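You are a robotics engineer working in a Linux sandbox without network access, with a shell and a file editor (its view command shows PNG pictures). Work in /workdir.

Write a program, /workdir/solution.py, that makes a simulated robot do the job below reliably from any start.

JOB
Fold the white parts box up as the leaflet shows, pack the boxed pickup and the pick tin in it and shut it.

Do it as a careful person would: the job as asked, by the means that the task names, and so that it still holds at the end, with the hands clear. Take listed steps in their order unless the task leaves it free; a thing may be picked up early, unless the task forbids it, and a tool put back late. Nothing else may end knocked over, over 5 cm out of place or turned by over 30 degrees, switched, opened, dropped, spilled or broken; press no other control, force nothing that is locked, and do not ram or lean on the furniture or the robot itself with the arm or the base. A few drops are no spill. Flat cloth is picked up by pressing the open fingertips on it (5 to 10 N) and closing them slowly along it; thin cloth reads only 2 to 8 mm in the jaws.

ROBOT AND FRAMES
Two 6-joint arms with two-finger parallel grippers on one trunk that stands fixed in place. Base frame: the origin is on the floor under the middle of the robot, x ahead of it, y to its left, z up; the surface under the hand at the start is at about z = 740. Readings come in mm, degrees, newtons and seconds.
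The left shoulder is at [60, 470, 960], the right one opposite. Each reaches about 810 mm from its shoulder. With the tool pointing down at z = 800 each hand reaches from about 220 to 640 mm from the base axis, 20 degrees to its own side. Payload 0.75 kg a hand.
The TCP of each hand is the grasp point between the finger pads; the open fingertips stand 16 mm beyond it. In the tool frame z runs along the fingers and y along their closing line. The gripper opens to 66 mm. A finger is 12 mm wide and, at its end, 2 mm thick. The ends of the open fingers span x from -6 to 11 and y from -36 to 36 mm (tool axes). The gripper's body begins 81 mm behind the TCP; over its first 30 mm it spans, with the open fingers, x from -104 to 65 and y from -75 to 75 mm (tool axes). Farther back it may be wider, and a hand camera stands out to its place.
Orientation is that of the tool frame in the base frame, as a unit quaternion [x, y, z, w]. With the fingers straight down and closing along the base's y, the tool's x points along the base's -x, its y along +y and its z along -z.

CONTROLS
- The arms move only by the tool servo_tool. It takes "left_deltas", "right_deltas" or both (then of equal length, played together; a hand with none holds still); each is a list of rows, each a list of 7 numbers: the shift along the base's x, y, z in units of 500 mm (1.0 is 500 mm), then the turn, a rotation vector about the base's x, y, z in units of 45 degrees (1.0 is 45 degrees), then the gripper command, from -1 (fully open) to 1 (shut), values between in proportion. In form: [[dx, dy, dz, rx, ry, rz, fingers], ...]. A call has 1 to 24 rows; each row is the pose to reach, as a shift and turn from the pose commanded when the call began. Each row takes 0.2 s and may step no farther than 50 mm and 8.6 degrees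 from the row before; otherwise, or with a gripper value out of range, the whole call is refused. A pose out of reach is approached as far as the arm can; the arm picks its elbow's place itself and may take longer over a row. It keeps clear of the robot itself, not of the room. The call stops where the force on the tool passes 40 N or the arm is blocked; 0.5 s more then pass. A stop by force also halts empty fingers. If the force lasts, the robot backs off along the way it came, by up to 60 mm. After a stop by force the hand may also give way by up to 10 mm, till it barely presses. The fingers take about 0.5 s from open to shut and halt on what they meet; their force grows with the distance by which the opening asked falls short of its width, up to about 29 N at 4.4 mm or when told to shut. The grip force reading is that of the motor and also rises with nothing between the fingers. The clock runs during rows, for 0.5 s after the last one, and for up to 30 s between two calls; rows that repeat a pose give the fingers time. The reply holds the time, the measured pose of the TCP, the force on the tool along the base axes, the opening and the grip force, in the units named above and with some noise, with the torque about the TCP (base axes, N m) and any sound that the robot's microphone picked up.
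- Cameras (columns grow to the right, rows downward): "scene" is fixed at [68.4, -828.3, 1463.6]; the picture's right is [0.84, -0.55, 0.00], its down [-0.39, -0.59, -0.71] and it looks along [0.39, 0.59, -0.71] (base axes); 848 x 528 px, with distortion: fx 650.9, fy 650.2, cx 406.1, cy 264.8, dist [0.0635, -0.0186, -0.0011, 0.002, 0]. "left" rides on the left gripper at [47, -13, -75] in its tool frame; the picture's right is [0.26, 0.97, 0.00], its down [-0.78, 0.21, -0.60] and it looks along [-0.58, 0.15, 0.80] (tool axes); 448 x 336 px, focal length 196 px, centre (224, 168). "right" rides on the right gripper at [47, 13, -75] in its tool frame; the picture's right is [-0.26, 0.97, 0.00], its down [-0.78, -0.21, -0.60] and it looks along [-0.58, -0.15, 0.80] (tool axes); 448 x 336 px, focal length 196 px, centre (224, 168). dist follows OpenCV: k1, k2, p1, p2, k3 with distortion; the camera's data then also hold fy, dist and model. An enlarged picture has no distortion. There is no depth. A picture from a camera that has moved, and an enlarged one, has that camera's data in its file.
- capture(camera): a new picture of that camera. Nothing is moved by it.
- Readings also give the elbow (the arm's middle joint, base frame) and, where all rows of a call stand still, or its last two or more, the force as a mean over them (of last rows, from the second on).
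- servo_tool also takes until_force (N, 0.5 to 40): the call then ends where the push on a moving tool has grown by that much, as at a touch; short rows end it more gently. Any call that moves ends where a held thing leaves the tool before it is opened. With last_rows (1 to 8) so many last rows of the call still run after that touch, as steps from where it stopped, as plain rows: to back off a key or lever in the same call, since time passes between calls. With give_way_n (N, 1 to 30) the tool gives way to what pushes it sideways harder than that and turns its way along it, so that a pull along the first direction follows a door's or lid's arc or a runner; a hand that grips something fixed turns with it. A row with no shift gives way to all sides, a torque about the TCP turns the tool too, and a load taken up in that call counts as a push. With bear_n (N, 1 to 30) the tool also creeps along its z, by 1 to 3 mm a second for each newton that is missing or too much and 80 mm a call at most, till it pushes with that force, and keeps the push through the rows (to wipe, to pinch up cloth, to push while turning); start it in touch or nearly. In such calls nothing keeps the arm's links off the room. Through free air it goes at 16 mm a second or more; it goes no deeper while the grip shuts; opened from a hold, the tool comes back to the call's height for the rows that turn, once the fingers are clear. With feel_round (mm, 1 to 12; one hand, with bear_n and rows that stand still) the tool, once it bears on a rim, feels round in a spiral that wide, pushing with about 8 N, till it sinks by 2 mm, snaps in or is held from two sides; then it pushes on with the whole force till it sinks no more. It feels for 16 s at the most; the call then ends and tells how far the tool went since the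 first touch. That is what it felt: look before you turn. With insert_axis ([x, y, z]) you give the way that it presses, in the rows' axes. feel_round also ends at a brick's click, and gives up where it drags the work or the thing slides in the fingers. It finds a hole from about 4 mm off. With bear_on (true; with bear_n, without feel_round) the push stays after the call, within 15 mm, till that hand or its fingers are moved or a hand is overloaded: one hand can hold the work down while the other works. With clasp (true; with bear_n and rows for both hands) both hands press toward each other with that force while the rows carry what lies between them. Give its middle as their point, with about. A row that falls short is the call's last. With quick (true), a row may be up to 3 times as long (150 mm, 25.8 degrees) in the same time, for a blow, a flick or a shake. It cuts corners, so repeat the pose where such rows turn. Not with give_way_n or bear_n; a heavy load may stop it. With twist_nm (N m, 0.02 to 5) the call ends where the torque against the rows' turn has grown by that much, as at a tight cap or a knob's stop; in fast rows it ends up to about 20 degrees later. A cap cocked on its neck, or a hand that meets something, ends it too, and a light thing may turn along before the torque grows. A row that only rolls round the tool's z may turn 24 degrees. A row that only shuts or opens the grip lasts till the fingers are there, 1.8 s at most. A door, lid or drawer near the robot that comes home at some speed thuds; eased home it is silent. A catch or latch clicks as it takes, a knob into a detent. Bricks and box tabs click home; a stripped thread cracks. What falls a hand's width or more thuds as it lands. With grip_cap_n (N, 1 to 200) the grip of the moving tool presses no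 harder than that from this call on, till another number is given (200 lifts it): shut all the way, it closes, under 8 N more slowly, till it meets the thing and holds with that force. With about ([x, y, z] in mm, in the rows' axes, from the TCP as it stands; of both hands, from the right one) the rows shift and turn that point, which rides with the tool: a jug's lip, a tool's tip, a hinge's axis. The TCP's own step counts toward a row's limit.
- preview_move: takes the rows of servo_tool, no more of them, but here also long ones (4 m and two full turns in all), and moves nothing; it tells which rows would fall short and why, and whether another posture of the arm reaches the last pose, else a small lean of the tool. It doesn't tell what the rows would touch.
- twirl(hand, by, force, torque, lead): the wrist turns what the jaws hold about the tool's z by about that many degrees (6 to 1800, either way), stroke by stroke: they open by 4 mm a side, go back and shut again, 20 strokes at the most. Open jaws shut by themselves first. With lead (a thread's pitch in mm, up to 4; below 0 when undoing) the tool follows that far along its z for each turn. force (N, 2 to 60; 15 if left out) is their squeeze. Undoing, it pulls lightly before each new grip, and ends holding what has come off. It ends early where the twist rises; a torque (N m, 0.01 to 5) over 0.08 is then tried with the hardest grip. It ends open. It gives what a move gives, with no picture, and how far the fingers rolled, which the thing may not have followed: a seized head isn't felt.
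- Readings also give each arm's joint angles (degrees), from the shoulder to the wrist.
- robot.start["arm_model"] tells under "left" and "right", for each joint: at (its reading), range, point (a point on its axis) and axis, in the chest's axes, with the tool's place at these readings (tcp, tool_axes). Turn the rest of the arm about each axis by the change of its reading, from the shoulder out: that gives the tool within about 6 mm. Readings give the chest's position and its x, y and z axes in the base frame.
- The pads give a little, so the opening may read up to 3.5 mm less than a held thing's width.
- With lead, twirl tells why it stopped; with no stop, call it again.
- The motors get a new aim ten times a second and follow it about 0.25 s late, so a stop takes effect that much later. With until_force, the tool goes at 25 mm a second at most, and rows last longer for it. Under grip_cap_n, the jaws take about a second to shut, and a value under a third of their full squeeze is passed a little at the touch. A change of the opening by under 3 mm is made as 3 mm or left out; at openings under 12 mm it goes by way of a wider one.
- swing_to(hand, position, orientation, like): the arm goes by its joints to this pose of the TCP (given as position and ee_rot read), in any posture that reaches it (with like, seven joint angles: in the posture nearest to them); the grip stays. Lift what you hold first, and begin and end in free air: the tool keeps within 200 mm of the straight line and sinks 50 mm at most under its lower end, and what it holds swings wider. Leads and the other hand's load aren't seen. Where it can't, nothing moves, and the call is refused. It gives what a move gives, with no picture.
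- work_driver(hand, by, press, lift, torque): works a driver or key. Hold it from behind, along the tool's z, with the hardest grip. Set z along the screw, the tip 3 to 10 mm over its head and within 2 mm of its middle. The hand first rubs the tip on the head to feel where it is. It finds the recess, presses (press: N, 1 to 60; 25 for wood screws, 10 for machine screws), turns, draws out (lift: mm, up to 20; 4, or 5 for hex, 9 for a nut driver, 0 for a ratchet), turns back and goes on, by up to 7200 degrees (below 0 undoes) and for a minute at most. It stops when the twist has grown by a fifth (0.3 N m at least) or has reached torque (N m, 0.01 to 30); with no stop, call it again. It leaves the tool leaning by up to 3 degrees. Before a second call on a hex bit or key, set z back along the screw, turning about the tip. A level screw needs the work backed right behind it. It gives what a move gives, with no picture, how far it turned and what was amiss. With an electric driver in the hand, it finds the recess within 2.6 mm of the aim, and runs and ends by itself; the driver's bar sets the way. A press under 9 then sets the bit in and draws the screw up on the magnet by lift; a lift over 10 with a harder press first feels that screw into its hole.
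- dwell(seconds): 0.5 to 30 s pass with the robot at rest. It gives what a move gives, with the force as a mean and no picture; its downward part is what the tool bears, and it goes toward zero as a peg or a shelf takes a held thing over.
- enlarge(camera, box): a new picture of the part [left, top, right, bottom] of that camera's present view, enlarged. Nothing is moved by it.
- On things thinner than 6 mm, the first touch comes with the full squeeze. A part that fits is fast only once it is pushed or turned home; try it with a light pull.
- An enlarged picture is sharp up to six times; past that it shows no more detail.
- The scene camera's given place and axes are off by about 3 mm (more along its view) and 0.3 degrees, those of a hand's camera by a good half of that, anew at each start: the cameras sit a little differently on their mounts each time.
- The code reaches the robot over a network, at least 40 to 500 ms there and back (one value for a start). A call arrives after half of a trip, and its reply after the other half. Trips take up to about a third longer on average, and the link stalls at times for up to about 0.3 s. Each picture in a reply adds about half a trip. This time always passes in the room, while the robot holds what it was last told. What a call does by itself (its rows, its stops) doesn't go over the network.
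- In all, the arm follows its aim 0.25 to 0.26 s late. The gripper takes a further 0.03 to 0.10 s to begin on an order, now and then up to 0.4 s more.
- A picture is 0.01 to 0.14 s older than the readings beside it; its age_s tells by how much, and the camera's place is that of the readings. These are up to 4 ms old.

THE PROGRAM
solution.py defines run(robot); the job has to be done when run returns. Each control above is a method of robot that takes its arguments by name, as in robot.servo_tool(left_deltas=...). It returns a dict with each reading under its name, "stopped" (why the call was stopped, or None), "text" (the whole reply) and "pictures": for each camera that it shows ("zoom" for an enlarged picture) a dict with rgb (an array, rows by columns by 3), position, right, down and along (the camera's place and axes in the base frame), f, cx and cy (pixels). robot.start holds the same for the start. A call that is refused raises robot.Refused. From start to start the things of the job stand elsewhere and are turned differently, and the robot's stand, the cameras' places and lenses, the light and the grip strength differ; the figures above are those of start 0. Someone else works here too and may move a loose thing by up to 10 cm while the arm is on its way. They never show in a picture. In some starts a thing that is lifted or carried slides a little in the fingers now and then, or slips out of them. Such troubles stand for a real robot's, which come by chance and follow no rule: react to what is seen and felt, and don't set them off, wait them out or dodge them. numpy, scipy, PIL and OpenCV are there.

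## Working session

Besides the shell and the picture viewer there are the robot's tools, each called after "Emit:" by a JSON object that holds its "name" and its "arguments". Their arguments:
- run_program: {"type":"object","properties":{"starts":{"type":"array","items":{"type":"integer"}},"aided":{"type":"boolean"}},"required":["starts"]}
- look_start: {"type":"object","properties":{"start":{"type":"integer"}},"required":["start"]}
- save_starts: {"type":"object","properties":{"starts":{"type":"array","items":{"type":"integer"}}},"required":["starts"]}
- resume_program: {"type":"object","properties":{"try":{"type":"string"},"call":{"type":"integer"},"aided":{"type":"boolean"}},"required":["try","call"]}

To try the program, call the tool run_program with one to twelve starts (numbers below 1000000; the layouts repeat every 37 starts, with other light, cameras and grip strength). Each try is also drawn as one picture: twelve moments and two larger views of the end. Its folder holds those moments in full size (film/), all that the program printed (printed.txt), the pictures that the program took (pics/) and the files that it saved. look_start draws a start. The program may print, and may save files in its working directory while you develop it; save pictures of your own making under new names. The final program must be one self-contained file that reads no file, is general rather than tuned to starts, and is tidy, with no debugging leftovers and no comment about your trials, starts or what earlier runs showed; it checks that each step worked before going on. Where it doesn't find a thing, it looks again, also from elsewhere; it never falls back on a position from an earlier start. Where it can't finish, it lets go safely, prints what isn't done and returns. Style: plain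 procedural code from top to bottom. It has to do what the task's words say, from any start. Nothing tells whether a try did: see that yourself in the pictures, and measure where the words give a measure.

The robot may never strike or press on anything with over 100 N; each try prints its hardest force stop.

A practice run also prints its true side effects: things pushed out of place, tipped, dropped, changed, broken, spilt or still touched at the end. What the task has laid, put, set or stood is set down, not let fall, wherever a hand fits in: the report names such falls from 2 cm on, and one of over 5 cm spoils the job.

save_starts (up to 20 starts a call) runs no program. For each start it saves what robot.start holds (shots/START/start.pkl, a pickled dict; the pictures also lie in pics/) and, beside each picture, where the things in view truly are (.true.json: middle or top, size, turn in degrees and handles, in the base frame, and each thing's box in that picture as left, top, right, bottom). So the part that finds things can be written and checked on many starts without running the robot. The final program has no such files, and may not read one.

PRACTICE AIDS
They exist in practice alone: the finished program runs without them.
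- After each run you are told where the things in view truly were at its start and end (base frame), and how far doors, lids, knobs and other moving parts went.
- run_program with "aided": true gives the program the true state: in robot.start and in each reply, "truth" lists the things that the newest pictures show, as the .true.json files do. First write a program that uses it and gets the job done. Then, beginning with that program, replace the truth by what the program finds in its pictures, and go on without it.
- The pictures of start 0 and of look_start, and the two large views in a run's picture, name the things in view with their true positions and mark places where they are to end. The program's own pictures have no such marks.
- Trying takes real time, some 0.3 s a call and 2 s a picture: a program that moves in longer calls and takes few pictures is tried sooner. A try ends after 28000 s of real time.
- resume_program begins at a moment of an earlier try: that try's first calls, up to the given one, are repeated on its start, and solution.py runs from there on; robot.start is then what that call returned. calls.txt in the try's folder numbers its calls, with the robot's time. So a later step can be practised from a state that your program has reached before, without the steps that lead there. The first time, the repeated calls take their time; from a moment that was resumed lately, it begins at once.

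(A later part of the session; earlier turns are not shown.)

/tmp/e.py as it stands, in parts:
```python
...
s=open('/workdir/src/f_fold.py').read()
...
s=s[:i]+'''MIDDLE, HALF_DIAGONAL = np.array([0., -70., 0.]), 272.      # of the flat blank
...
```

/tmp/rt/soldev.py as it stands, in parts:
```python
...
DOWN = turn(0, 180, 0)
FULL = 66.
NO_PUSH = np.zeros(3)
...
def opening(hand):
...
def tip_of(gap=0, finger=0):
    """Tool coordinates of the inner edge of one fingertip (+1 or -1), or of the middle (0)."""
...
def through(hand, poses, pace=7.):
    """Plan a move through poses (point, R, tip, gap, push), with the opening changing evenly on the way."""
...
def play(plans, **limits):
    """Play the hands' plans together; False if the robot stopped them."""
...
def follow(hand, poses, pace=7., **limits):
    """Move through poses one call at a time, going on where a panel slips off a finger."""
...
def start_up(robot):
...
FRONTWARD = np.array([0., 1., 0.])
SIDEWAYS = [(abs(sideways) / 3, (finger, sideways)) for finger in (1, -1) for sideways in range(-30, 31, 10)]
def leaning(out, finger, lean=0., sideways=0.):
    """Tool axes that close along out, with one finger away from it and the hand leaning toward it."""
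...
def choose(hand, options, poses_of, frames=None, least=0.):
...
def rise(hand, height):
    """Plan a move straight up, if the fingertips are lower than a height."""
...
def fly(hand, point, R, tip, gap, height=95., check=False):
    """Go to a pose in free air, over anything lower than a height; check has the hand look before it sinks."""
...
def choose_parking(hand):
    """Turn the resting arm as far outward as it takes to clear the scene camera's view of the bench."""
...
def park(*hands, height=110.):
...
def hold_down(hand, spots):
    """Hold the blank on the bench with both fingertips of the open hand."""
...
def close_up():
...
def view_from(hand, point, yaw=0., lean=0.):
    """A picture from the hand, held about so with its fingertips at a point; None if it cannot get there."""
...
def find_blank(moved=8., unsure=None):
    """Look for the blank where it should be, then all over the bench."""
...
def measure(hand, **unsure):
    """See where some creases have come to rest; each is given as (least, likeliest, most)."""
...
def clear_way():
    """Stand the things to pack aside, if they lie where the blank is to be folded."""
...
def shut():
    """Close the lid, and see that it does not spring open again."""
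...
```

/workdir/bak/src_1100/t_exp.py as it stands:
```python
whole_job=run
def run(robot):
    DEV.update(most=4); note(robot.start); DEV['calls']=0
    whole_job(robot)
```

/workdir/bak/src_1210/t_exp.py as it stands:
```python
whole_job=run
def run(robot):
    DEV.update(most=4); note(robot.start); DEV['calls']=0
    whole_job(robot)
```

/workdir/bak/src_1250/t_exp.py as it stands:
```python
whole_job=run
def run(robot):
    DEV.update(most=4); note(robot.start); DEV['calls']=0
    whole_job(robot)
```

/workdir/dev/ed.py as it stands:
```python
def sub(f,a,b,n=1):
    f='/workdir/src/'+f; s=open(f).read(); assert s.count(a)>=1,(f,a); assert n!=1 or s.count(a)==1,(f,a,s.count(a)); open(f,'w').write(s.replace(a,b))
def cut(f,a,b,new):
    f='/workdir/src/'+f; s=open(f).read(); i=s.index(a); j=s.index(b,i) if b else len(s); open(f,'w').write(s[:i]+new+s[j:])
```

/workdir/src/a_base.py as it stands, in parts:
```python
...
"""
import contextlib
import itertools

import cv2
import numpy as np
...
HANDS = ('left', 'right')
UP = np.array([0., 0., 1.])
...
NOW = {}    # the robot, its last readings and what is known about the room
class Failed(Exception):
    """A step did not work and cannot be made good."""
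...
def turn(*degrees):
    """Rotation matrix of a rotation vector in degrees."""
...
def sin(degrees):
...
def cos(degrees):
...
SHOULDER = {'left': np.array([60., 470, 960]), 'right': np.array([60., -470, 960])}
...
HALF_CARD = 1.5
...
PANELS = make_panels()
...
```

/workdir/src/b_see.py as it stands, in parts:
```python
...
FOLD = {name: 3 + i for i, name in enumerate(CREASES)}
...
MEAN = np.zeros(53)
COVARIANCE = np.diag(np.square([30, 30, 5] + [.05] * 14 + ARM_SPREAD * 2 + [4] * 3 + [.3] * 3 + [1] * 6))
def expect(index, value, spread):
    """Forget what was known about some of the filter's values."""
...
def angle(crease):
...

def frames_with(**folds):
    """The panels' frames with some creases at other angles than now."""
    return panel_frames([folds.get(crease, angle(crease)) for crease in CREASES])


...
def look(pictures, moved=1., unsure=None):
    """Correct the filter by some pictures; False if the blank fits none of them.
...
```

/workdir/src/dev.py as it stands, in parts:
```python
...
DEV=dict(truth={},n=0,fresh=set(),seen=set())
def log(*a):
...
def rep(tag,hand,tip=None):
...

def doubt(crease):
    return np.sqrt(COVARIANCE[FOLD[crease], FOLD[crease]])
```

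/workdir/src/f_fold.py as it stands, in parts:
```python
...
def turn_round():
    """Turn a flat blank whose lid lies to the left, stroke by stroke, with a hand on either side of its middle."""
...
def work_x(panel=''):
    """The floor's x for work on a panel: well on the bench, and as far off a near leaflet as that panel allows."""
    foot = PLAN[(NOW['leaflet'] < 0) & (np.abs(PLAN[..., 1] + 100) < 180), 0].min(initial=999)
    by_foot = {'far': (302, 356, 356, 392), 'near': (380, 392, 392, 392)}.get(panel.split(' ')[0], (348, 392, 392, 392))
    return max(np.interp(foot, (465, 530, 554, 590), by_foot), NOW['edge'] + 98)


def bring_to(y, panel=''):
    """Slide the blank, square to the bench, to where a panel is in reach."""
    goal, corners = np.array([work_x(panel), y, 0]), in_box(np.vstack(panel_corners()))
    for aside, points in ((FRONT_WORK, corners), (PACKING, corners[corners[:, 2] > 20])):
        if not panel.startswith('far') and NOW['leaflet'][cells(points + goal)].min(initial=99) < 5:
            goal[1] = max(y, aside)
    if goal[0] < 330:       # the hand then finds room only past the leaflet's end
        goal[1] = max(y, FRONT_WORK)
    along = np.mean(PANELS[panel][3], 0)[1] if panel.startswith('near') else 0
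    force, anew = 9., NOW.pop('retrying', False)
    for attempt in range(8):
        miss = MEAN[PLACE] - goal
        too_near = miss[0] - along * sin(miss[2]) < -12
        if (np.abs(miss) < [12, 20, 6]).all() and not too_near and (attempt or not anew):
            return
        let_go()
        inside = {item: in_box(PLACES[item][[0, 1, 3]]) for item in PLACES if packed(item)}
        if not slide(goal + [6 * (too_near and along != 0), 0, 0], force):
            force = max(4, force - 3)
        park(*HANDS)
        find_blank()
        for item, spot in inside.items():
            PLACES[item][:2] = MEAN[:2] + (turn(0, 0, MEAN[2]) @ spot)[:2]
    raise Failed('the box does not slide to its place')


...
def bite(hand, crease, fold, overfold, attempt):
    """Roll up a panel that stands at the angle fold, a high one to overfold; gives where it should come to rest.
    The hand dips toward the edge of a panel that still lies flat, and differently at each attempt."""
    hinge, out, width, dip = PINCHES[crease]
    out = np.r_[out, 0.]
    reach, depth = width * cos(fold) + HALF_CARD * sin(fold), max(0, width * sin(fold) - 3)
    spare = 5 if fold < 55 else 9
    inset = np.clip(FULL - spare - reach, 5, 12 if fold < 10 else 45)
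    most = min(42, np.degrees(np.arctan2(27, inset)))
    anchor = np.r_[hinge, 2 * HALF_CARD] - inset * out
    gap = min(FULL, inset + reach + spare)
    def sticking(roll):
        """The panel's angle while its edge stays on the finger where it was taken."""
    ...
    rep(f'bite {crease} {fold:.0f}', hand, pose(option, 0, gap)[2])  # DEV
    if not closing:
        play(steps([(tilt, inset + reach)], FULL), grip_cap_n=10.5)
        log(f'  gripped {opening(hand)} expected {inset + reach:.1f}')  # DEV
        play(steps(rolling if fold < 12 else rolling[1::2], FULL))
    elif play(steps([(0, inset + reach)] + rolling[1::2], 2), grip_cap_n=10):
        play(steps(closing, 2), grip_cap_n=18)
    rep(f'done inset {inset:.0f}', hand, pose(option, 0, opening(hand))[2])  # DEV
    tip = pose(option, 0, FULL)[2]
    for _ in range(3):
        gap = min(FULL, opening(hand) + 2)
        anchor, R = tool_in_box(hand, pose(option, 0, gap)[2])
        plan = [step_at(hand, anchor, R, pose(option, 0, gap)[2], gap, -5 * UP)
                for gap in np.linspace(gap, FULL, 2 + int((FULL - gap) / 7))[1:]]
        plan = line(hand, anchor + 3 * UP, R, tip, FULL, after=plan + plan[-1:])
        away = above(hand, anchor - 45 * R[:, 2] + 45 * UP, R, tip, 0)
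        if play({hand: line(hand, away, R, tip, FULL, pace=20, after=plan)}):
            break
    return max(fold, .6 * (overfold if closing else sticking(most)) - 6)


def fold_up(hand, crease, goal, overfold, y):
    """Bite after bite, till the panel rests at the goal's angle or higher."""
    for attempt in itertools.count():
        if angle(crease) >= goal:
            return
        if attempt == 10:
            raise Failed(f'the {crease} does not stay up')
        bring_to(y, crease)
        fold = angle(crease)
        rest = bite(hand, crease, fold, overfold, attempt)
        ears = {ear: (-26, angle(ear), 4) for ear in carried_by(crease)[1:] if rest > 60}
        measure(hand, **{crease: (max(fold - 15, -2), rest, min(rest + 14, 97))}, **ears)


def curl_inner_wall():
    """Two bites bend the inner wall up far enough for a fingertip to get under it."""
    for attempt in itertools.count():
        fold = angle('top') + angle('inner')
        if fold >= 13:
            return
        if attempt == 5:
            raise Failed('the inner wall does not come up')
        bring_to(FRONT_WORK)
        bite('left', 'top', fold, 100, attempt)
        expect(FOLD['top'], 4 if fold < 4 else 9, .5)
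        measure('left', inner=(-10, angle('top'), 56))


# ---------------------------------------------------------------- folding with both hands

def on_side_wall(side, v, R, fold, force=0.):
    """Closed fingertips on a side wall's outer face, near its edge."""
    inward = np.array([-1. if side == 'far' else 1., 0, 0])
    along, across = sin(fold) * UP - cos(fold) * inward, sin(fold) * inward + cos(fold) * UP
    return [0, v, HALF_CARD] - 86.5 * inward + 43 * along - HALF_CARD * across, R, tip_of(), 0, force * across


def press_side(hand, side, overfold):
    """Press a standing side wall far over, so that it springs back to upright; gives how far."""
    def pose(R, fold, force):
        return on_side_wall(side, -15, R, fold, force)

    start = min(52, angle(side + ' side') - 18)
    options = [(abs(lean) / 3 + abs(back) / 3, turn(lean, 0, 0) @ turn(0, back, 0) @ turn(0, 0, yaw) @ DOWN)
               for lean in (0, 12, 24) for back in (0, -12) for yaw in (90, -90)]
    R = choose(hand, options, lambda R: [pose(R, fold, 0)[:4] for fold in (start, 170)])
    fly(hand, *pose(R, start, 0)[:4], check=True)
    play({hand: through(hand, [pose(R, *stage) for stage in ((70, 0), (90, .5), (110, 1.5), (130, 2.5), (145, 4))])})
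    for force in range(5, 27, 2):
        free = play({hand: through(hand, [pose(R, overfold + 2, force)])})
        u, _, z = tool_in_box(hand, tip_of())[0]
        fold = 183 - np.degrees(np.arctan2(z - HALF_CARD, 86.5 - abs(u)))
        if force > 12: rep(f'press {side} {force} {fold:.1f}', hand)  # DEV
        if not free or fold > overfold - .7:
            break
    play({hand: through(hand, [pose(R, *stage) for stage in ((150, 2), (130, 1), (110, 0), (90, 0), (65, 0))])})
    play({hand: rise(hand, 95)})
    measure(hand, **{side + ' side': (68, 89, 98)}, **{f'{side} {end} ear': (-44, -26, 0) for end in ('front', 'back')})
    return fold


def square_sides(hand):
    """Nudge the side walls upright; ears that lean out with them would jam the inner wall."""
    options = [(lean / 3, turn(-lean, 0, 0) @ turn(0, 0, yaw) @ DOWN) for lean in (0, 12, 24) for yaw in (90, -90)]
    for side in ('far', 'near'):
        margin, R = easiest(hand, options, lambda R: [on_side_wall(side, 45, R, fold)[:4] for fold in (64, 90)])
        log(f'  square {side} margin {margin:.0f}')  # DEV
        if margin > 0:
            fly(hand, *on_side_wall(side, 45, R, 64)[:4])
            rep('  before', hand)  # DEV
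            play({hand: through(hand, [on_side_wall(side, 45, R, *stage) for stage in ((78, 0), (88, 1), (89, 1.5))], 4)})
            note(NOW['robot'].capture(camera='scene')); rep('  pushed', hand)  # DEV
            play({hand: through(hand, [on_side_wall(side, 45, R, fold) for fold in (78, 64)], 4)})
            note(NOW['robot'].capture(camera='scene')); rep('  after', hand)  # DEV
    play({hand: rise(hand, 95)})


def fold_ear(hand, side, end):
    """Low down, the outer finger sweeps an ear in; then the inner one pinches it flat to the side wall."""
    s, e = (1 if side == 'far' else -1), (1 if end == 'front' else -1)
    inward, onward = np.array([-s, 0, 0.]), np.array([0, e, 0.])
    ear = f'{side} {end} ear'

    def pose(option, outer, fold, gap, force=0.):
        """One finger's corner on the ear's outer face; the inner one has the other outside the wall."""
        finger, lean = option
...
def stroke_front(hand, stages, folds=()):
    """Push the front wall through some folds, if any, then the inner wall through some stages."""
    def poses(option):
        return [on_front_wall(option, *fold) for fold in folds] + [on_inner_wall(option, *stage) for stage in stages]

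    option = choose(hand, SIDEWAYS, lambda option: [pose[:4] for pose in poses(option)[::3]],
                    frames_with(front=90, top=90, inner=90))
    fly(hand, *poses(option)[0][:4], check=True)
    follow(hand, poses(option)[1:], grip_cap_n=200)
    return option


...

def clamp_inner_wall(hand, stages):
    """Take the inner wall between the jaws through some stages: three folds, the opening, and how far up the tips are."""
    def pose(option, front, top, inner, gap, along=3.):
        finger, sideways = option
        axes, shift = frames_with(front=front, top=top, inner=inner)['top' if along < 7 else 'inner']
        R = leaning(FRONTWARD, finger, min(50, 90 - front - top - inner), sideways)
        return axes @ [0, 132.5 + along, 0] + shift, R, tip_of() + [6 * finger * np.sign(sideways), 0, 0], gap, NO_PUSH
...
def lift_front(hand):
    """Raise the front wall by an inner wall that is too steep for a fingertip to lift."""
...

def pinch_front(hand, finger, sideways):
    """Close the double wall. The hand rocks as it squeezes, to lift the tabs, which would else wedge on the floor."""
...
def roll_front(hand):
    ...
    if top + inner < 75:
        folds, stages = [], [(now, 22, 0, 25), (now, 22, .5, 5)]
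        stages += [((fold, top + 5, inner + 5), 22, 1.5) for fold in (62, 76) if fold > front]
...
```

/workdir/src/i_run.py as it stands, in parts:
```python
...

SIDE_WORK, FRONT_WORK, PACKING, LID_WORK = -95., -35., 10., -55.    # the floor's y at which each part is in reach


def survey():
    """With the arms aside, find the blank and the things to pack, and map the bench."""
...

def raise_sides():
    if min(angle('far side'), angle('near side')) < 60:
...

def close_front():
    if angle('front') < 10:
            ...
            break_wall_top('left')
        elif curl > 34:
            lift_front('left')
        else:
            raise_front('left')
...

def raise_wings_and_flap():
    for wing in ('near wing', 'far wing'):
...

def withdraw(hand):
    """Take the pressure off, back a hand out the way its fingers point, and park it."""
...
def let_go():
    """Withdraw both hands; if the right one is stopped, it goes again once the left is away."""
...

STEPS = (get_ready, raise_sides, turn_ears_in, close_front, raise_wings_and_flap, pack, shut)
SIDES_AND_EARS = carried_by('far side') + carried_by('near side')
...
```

```bash
cd /workdir; cp -r src bak/src_1335; cat > /tmp/e5.py <<'E'
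exec(open('/workdir/dev/ed.py').read())
import re
def between(f,a,b,new):
    p='/workdir/src/'+f; s=open(p).read(); i=s.index(a); j=s.index(b,i); open(p,'w').write(s[:i]+new+s[j:])
sub('a_base.py',"import contextlib\nimport itertools\n","import contextlib\nimport itertools\nfrom functools import partial\n")
sub('f_fold.py',"'near': (380, 392","'near': (387, 392")
sub('f_fold.py','''    along = np.mean(PANELS[panel][3], 0)[1] if panel.startswith('near') else 0
''','')
sub('f_fold.py','''        too_near = miss[0] - along * sin(miss[2]) < -12
''','''        too_near = panel.startswith('near') and MEAN[0] - np.mean(PANELS[panel][3], 0)[1] * sin(MEAN[2]) < 380
''')
sub('f_fold.py',"[6 * (too_near and along != 0), 0, 0]","[6 * too_near, 0, 0]")
# bite tells whether it held
sub('f_fold.py','''    """Roll up a panel that stands at the angle fold, a high one to overfold; gives where it should come to rest.
    The hand dips toward the edge of a panel that still lies flat, and differently at each attempt."""''','''    """Roll up a panel that stands at the angle fold, a high one to overfold; gives where it should come to rest,
    and whether it stayed in the jaws. The hand dips toward an edge that lies flat, differently at each attempt."""''')
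sub('f_fold.py','''    tip = pose(option, 0, FULL)[2]
''','''    tip, held = pose(option, 0, FULL)[2], opening(hand) > 30
''')
sub('f_fold.py',"    return max(fold, .6 * (overfold if closing else sticking(most)) - 6)\n","    return max(fold, .6 * (overfold if closing else sticking(most)) - 6), held\n")
sub('f_fold.py',"rest = bite(hand, crease, fold, overfold, attempt)","rest, _ = bite(hand, crease, fold, overfold, attempt)")
between('f_fold.py','def curl_inner_wall():','# ---------------------------------------------------------------- folding with both','''def curl_inner_wall():
    """Two good bites bend the inner wall up far enough for a fingertip to get under it."""
    good = 0
    for attempt in itertools.count():
        fold = angle('top') + angle('inner')
        if fold >= 13:
            return
        if attempt == 5:
            raise Failed('the inner wall does not come up')
        bring_to(FRONT_WORK)
        good += bite('left', 'top', fold, 100, attempt)[1]
        expect(FOLD['top'], 4 if fold < 4 else 9, .5)
        measure('left', inner=(-10, angle('top'), 56))
        if good > 1 and angle('top') + angle('inner') < 16:     # so small a fold is hard to see
            expect([FOLD['top'], FOLD['inner']], 9, 1)


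''')
between('f_fold.py','def on_side_wall(','def press_side(','''def on_side_wall(side, v, R, fold, force=0., off=0.):
    """Closed fingertips on a side wall's outer face, near its edge, or some mm farther out."""
    inward = np.array([-1. if side == 'far' else 1., 0, 0])
    along, across = sin(fold) * UP - cos(fold) * inward, sin(fold) * inward + cos(fold) * UP
    return [0, v, HALF_CARD] - (86.5 + off) * inward + 43 * along - HALF_CARD * across, R, tip_of(), 0, force * across


''')
sub('f_fold.py','''    def pose(R, fold, force):
        return on_side_wall(side, -15, R, fold, force)

    start = min(52, angle(side + ' side') - 18)
''','''    pose = partial(on_side_wall, side, -15)
    start = min(52, angle(side + ' side') - 18), 0, 12 * (side == 'far')
''')
sub('f_fold.py','''    R = choose(hand, options, lambda R: [pose(R, fold, 0)[:4] for fold in (start, 170)])
    fly(hand, *pose(R, start, 0)[:4], check=True)
''','''    R = choose(hand, options, lambda R: [pose(R, *start)[:4], pose(R, 170)[:4]])
    fly(hand, *pose(R, *start)[:4], check=True)
''')
sub('f_fold.py','''for end in ('front', 'back')})
    return fold
''','''for end in ('front', 'back')})
    if doubt(side + ' side') > 2.5:
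        raise Failed(f'the {side} side is not seen standing')
    return fold
''')
between('f_fold.py','        log(f\'  square {side}','def fold_ear(','''        if margin > 0:
            fly(hand, *on_side_wall(side, 45, R, 64)[:4], height=120)
            stages = (78, 0), (88, 1), (89, 1.5), (89, 1.5), (78, 0), (64, 0)
            if play({hand: through(hand, [on_side_wall(side, 45, R, *stage) for stage in stages], 4)}):
                expect(FOLD[side + ' side'], 90.5, 1)
            rep('  squared', hand)  # DEV


''')
sub('f_fold.py',"    fly(hand, *poses(option)[0][:4], check=True)\n    follow(hand, poses(option)[1:], grip_cap_n=200)","    fly(hand, *poses(option)[0][:4], height=145, check=True)\n    follow(hand, poses(option)[1:], grip_cap_n=200)")
sub('f_fold.py',"folds, stages = [], [(now, 22, 0, 25), (now, 22, .5, 5)]","folds, stages = [], [(now, 22, 0, 45), (now, 22, 0, 20), (now, 22, .5, 5)]")
between('f_fold.py','def clamp_inner_wall(','def pinch_front(','''def flatten_inner_wall(hand):
    """Press an inner wall that has come up too far back on the bench; it then springs to half the angle."""
    def pose(R, fold, force=0., off=0.):
        axes, shift = frames_with(front=0, top=0, inner=fold)['inner']
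        return axes @ [0, 177, HALF_CARD] + shift - off * FRONTWARD, R, tip_of(), 0, -force * axes[:, 2]

    curl = angle('top') + angle('inner')
    stages = [(curl + 15, 0, 12)] + [(fold, 2.5) for fold in (60, 45, 30, 15) if fold < curl] + [(0, 6), (0, 6)]
    stages += [(fold, 0) for fold in (15, 30, 45)] + [(55, 0, 6)]
    options = [(lean / 3, turn(-lean, 0, 0) @ turn(0, 0, yaw) @ DOWN) for lean in (0, 10) for yaw in (0, 180)]
    R = choose(hand, options, lambda R: [pose(R, *stage)[:4] for stage in stages[::2]])
    fly(hand, *pose(R, *stages[0])[:4], check=True)
    follow(hand, [pose(R, *stage) for stage in stages[1:]])
    play({hand: rise(hand, 95)})
    expect(FOLD['top'], 6, .5)
    measure(hand, inner=(4, curl / 2, curl))


def break_wall_top(hand):
    """Clamp the inner wall and the narrow top together and bend them over, so that the top's crease gives.
    It would else stay stiff and leave all the fold to its neighbour."""
    def pose(option, front, top, inner, gap, along=3.):
        finger, sideways = option
        frames = frames_with(front=front, top=top, inner=inner)
        axes, shift = frames['top' if along < 7 else 'inner']
        R = leaning(FRONTWARD, finger, 90 - front - top - inner, sideways)
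        return axes @ [0, 132.5 + along, 0] + shift, R, tip_of() + [6 * finger * np.sign(sideways), 0, 0], gap, NO_PUSH

    front, top, inner = now = angle('front'), angle('top'), angle('inner')
    bent = [(40, fold, 0, 0) for fold in (35, 50) if fold > top + inner] + [(35, 65, 0, 0), (30, 80, 0, 0)]
    stages = [(*now, 56, 75), (*now, 46, 30), (*now, 30), (front, top + inner, 0, 0)] + bent
    stages += [(38, 55, 0, 0), (42, 40, 4, 0), (42, 38, 8, 44), (42, 38, 8, 56, 75)]
    option = choose(hand, SIDEWAYS, lambda option: [pose(option, *stage)[:4] for stage in stages])
    fly(hand, *pose(option, *stages[0])[:4], height=130)
    follow(hand, [pose(option, *stage) for stage in stages[1:]], grip_cap_n=200)
    expect(FOLD['inner'], min(inner, 12), 3)
    measure(hand, front=(25, 42, 56), top=(0, 40, 56))


''')
between('i_run.py','def raise_sides():','def close_front():','''def make_room():
    clear_way()
    if abs(MEAN[2]) > 45:
        turn_round()


def raise_side(side):
    crease, overfold = side + ' side', 155.5 if side == 'far' else 157.
    fold_up('right', crease, 62, 147, SIDE_WORK)
    for _ in range(4):
        if angle(crease) < 87.8:
            bring_to(SIDE_WORK, crease)
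            hold_down('left', [(0, 160), (0, 110)])
            overfold = min(164, press_side('right', side, overfold) + np.clip(90 - angle(crease), 0, 5))
    let_go()
    if angle(crease) < 85:
        raise Failed(f'the {crease} does not stay upright')


def turn_ear_in(side, end):
    ear = f'{side} {end} ear'
    hand, holder, y = ('right', 'left', SIDE_WORK) if end == 'back' else ('left', 'right', FRONT_WORK)
    for _ in range(5):
        if angle(ear) < 86:
            bring_to(y, ear)
            hold_down(holder, [(0, v * np.sign(SHOULDER[holder][1])) for v in (60, 110)])
            fold_ear(hand, side, end)
    if angle(ear) < 86:
        raise Failed(f'the {ear} does not stay in')
    if side == 'near':
        let_go()


''')
sub('i_run.py','''        if attempt == 5:
            raise Failed('the front wall does not stay bent')''','''        if attempt == 7:
            raise Failed('the front wall does not stay bent')''')
sub('i_run.py','''        elif curl > 34:
            lift_front('left')
''','''        elif angle('front') < 10 and curl > 28:
            flatten_inner_wall('left')
''')
between('i_run.py','def raise_wings_and_flap():','def withdraw(','''def raise_wing(side):
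    fold_up('right', side + ' wing', 90, 168, FRONT_WORK)


def raise_flap():
    """Bend the flap up, and see that both wings still stand."""
    for side in SIDES:
        raise_wing(side)
    fold_up('right', 'flap', 50, 100, FRONT_WORK)
    near = view_from('right', np.array([0., -215, 110]))
    park('right')
    if not look([close_up()] + [near] * bool(near), 3, LID_PARTS):
        raise Failed('the box is not where it was')
    if min(angle('far wing'), angle('near wing')) < 87 or angle('flap') < 47:
        raise Failed('the wings and the flap do not stay up')


''')
sub('i_run.py',"are in reach","are in reach") if False else None
sub('i_run.py',"at which each part is in reach\n","at which each part is in reach\nSIDES = ('near', 'far')\nLID_PARTS = {'far wing': (-2, 96), 'near wing': (-2, 96), 'flap': (-2, 80)}\n")
p='/workdir/src/i_run.py'; s=open(p).read(); s=s[:s.index('STEPS = (get_ready')]+'''STEPS = [       # the name, the work, and the creases that may stand anywhere in some range when it is broken off
    ('look round', get_ready, {}),
    ('make room', make_room, {}),
    *((f'raise the {side} side', partial(raise_side, side),
       {side + ' side': (-2, 98), side + ' front ear': (-48, 4), side + ' back ear': (-48, 4)}) for side in SIDES),
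    *((f'turn in the {side} {end} ear', partial(turn_ear_in, side, end), {side + ' side': (76, 96), f'{side} {end} ear': (-48, 104)})
      for end in ('back', 'front') for side in SIDES[::-1]),
    ('close the front wall', close_front, {'front': (-2, 92), 'inner': (-10, 66)}),
    *((f'raise the {side} wing', partial(raise_wing, side), {side + ' wing': (-2, 96)}) for side in SIDES),
    ('raise the flap', raise_flap, LID_PARTS),
    ('pack the box', pack, {}),
    ('shut the lid', shut, {'back': (-2, 92), 'lid': (-8, 96), 'flap': (20, 95)})]


def work(name, step, sprung):
    """Do a step, with a fresh look before each new attempt; False if it cannot be done."""
    for attempt in range(4):
        try:
            log('STEP', name, attempt)  # DEV
            NOW['retrying'] = attempt > 0
            if attempt:
                let_go()
                find_blank(8, sprung)
            step()
            return True
        except Exception as trouble:
            print(f'Trying to {name}: {trouble}.')
            log('FAILED', trouble, '' if isinstance(trouble, Failed) else __import__('traceback').format_exc())  # DEV
            DEV['fails'] = DEV.get('fails', 0) + 1  # DEV
            if DEV.get('strict') or DEV['fails'] > DEV.get('most', 99): return False  # DEV
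    return False


def run(robot):
    start_up(robot)
    for hand in HANDS:
        choose_parking(hand)
    for number, step in enumerate(STEPS):
        if not work(*step):
            print('Not done:', ', '.join(name for name, _, _ in STEPS[number:]))
            with contextlib.suppress(Failed):
                let_go()
            return
    print('The box is folded, packed and shut.')
'''
open(p,'w').write(s)
sub('dev.py','''
def doubt(crease):
    return np.sqrt(COVARIANCE[FOLD[crease], FOLD[crease]])
''','')
sub('b_see.py','''def frames_with(**folds):''','''def doubt(crease):
    return np.sqrt(COVARIANCE[FOLD[crease], FOLD[crease]])


def frames_with(**folds):''')
E
python3 /tmp/e5.py; sed -n 1,32p src/b_see.py; sed -n '/^def square_sides/,/^def fold_ear/p' src/f_fold.py; grep -n "'room' in NOW\|SPRUNG\|raise_sides" src/*.py
```

```text
# ---------------------------------------------------------------- seeing the blank
# One Kalman filter holds the blank's place, its creases, each arm's joint and camera errors and
# the scene camera's error. Pictures correct it through the blank's cut edges.

PLACE = np.arange(3)
FOLD = {name: 3 + i for i, name in enumerate(CREASES)}
ERRORS = {'left': np.arange(17, 29), 'right': np.arange(29, 41), 'scene': np.arange(41, 47)}
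JITTER = np.arange(47, 53)
ARM_SPREAD = [1.2, .5, .5, 3, 3, 3] + [2] * 3 + [.2] * 3
MEAN = np.zeros(53)
COVARIANCE = np.diag(np.square([30, 30, 5] + [.05] * 14 + ARM_SPREAD * 2 + [4] * 3 + [.3] * 3 + [1] * 6))


def expect(index, value, spread):
    """Forget what was known about some of the filter's values."""
    index = np.atleast_1d(index)
    if value is not None:
        MEAN[index] = value
    COVARIANCE[index, :] = COVARIANCE[:, index] = 0
    COVARIANCE[index, index] = np.square(spread)


def angle(crease):
    return MEAN[FOLD[crease]]


def doubt(crease):
    return np.sqrt(COVARIANCE[FOLD[crease], FOLD[crease]])


def frames_with(**folds):
    """The panels' frames with some creases at other angles than now."""
def square_sides(hand):
    """Nudge the side walls upright; ears that lean out with them would jam the inner wall."""
    options = [(lean / 3, turn(-lean, 0, 0) @ turn(0, 0, yaw) @ DOWN) for lean in (0, 12, 24) for yaw in (90, -90)]
    for side in ('far', 'near'):
        margin, R = easiest(hand, options, lambda R: [on_side_wall(side, 45, R, fold)[:4] for fold in (64, 90)])
        if margin > 0:
            fly(hand, *on_side_wall(side, 45, R, 64)[:4], height=120)
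            stages = (78, 0), (88, 1), (89, 1.5), (89, 1.5), (78, 0), (64, 0)
            if play({hand: through(hand, [on_side_wall(side, 45, R, *stage) for stage in stages], 4)}):
                expect(FOLD[side + ' side'], 90.5, 1)
            rep('  squared', hand)  # DEV


def fold_ear(hand, side, end):
src/c_room.py:29:    farthest, most_turn = (160, 40) if 'room' in NOW else (999, 180)
```

```bash
cd /workdir && ls && sh dev/mk.sh && python3 -m pyflakes solution.py; python3 -c "import solution" ; wc -l src/*.py; cat dev/mk.sh; cat src/t_exp.py
```

```text
bak
dev
pics
runs
shots
solution.py
src
start0
   173 src/a_base.py
   301 src/b_see.py
   186 src/c_room.py
   191 src/d_move.py
   105 src/dev.py
   298 src/e_plan.py
   435 src/f_fold.py
   219 src/g_pack.py
   178 src/h_lid.py
   178 src/i_run.py
    16 src/t_exp.py
  2280 total
cd /workdir
cat src/[a-s]_*.py src/dev.py ${1:-src/t_exp.py} > solution.py
python3 -c "import ast;ast.parse(open('solution.py').read())"
whole_job=run
plain_curl=curl_inner_wall
def curl_inner_wall():
    plain_curl()
    if DEV.get('over'):
        DEV['over']=False
        for k in range(3):
            fold=angle('top')+angle('inner')
            if fold<35:
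                log('OVERCURL',fold); bite('left','top',fold,100,0); expect(FOLD['top'],9,.5); measure('left',inner=(-10,angle('top'),56))
def run(robot):
    DEV.update(most=4); note(robot.start); DEV['calls']=0
    c=DEV['truth']['white parts box']['centre']
    DEV['over']=any(abs(c[0]-x)+abs(c[1]-y)<14 for x,y in ((477,-161),(450,-95),(405,-222)))
    log('OVER',DEV['over'],c)
    whole_job(robot)
python3.13: No module named pyflakes
```

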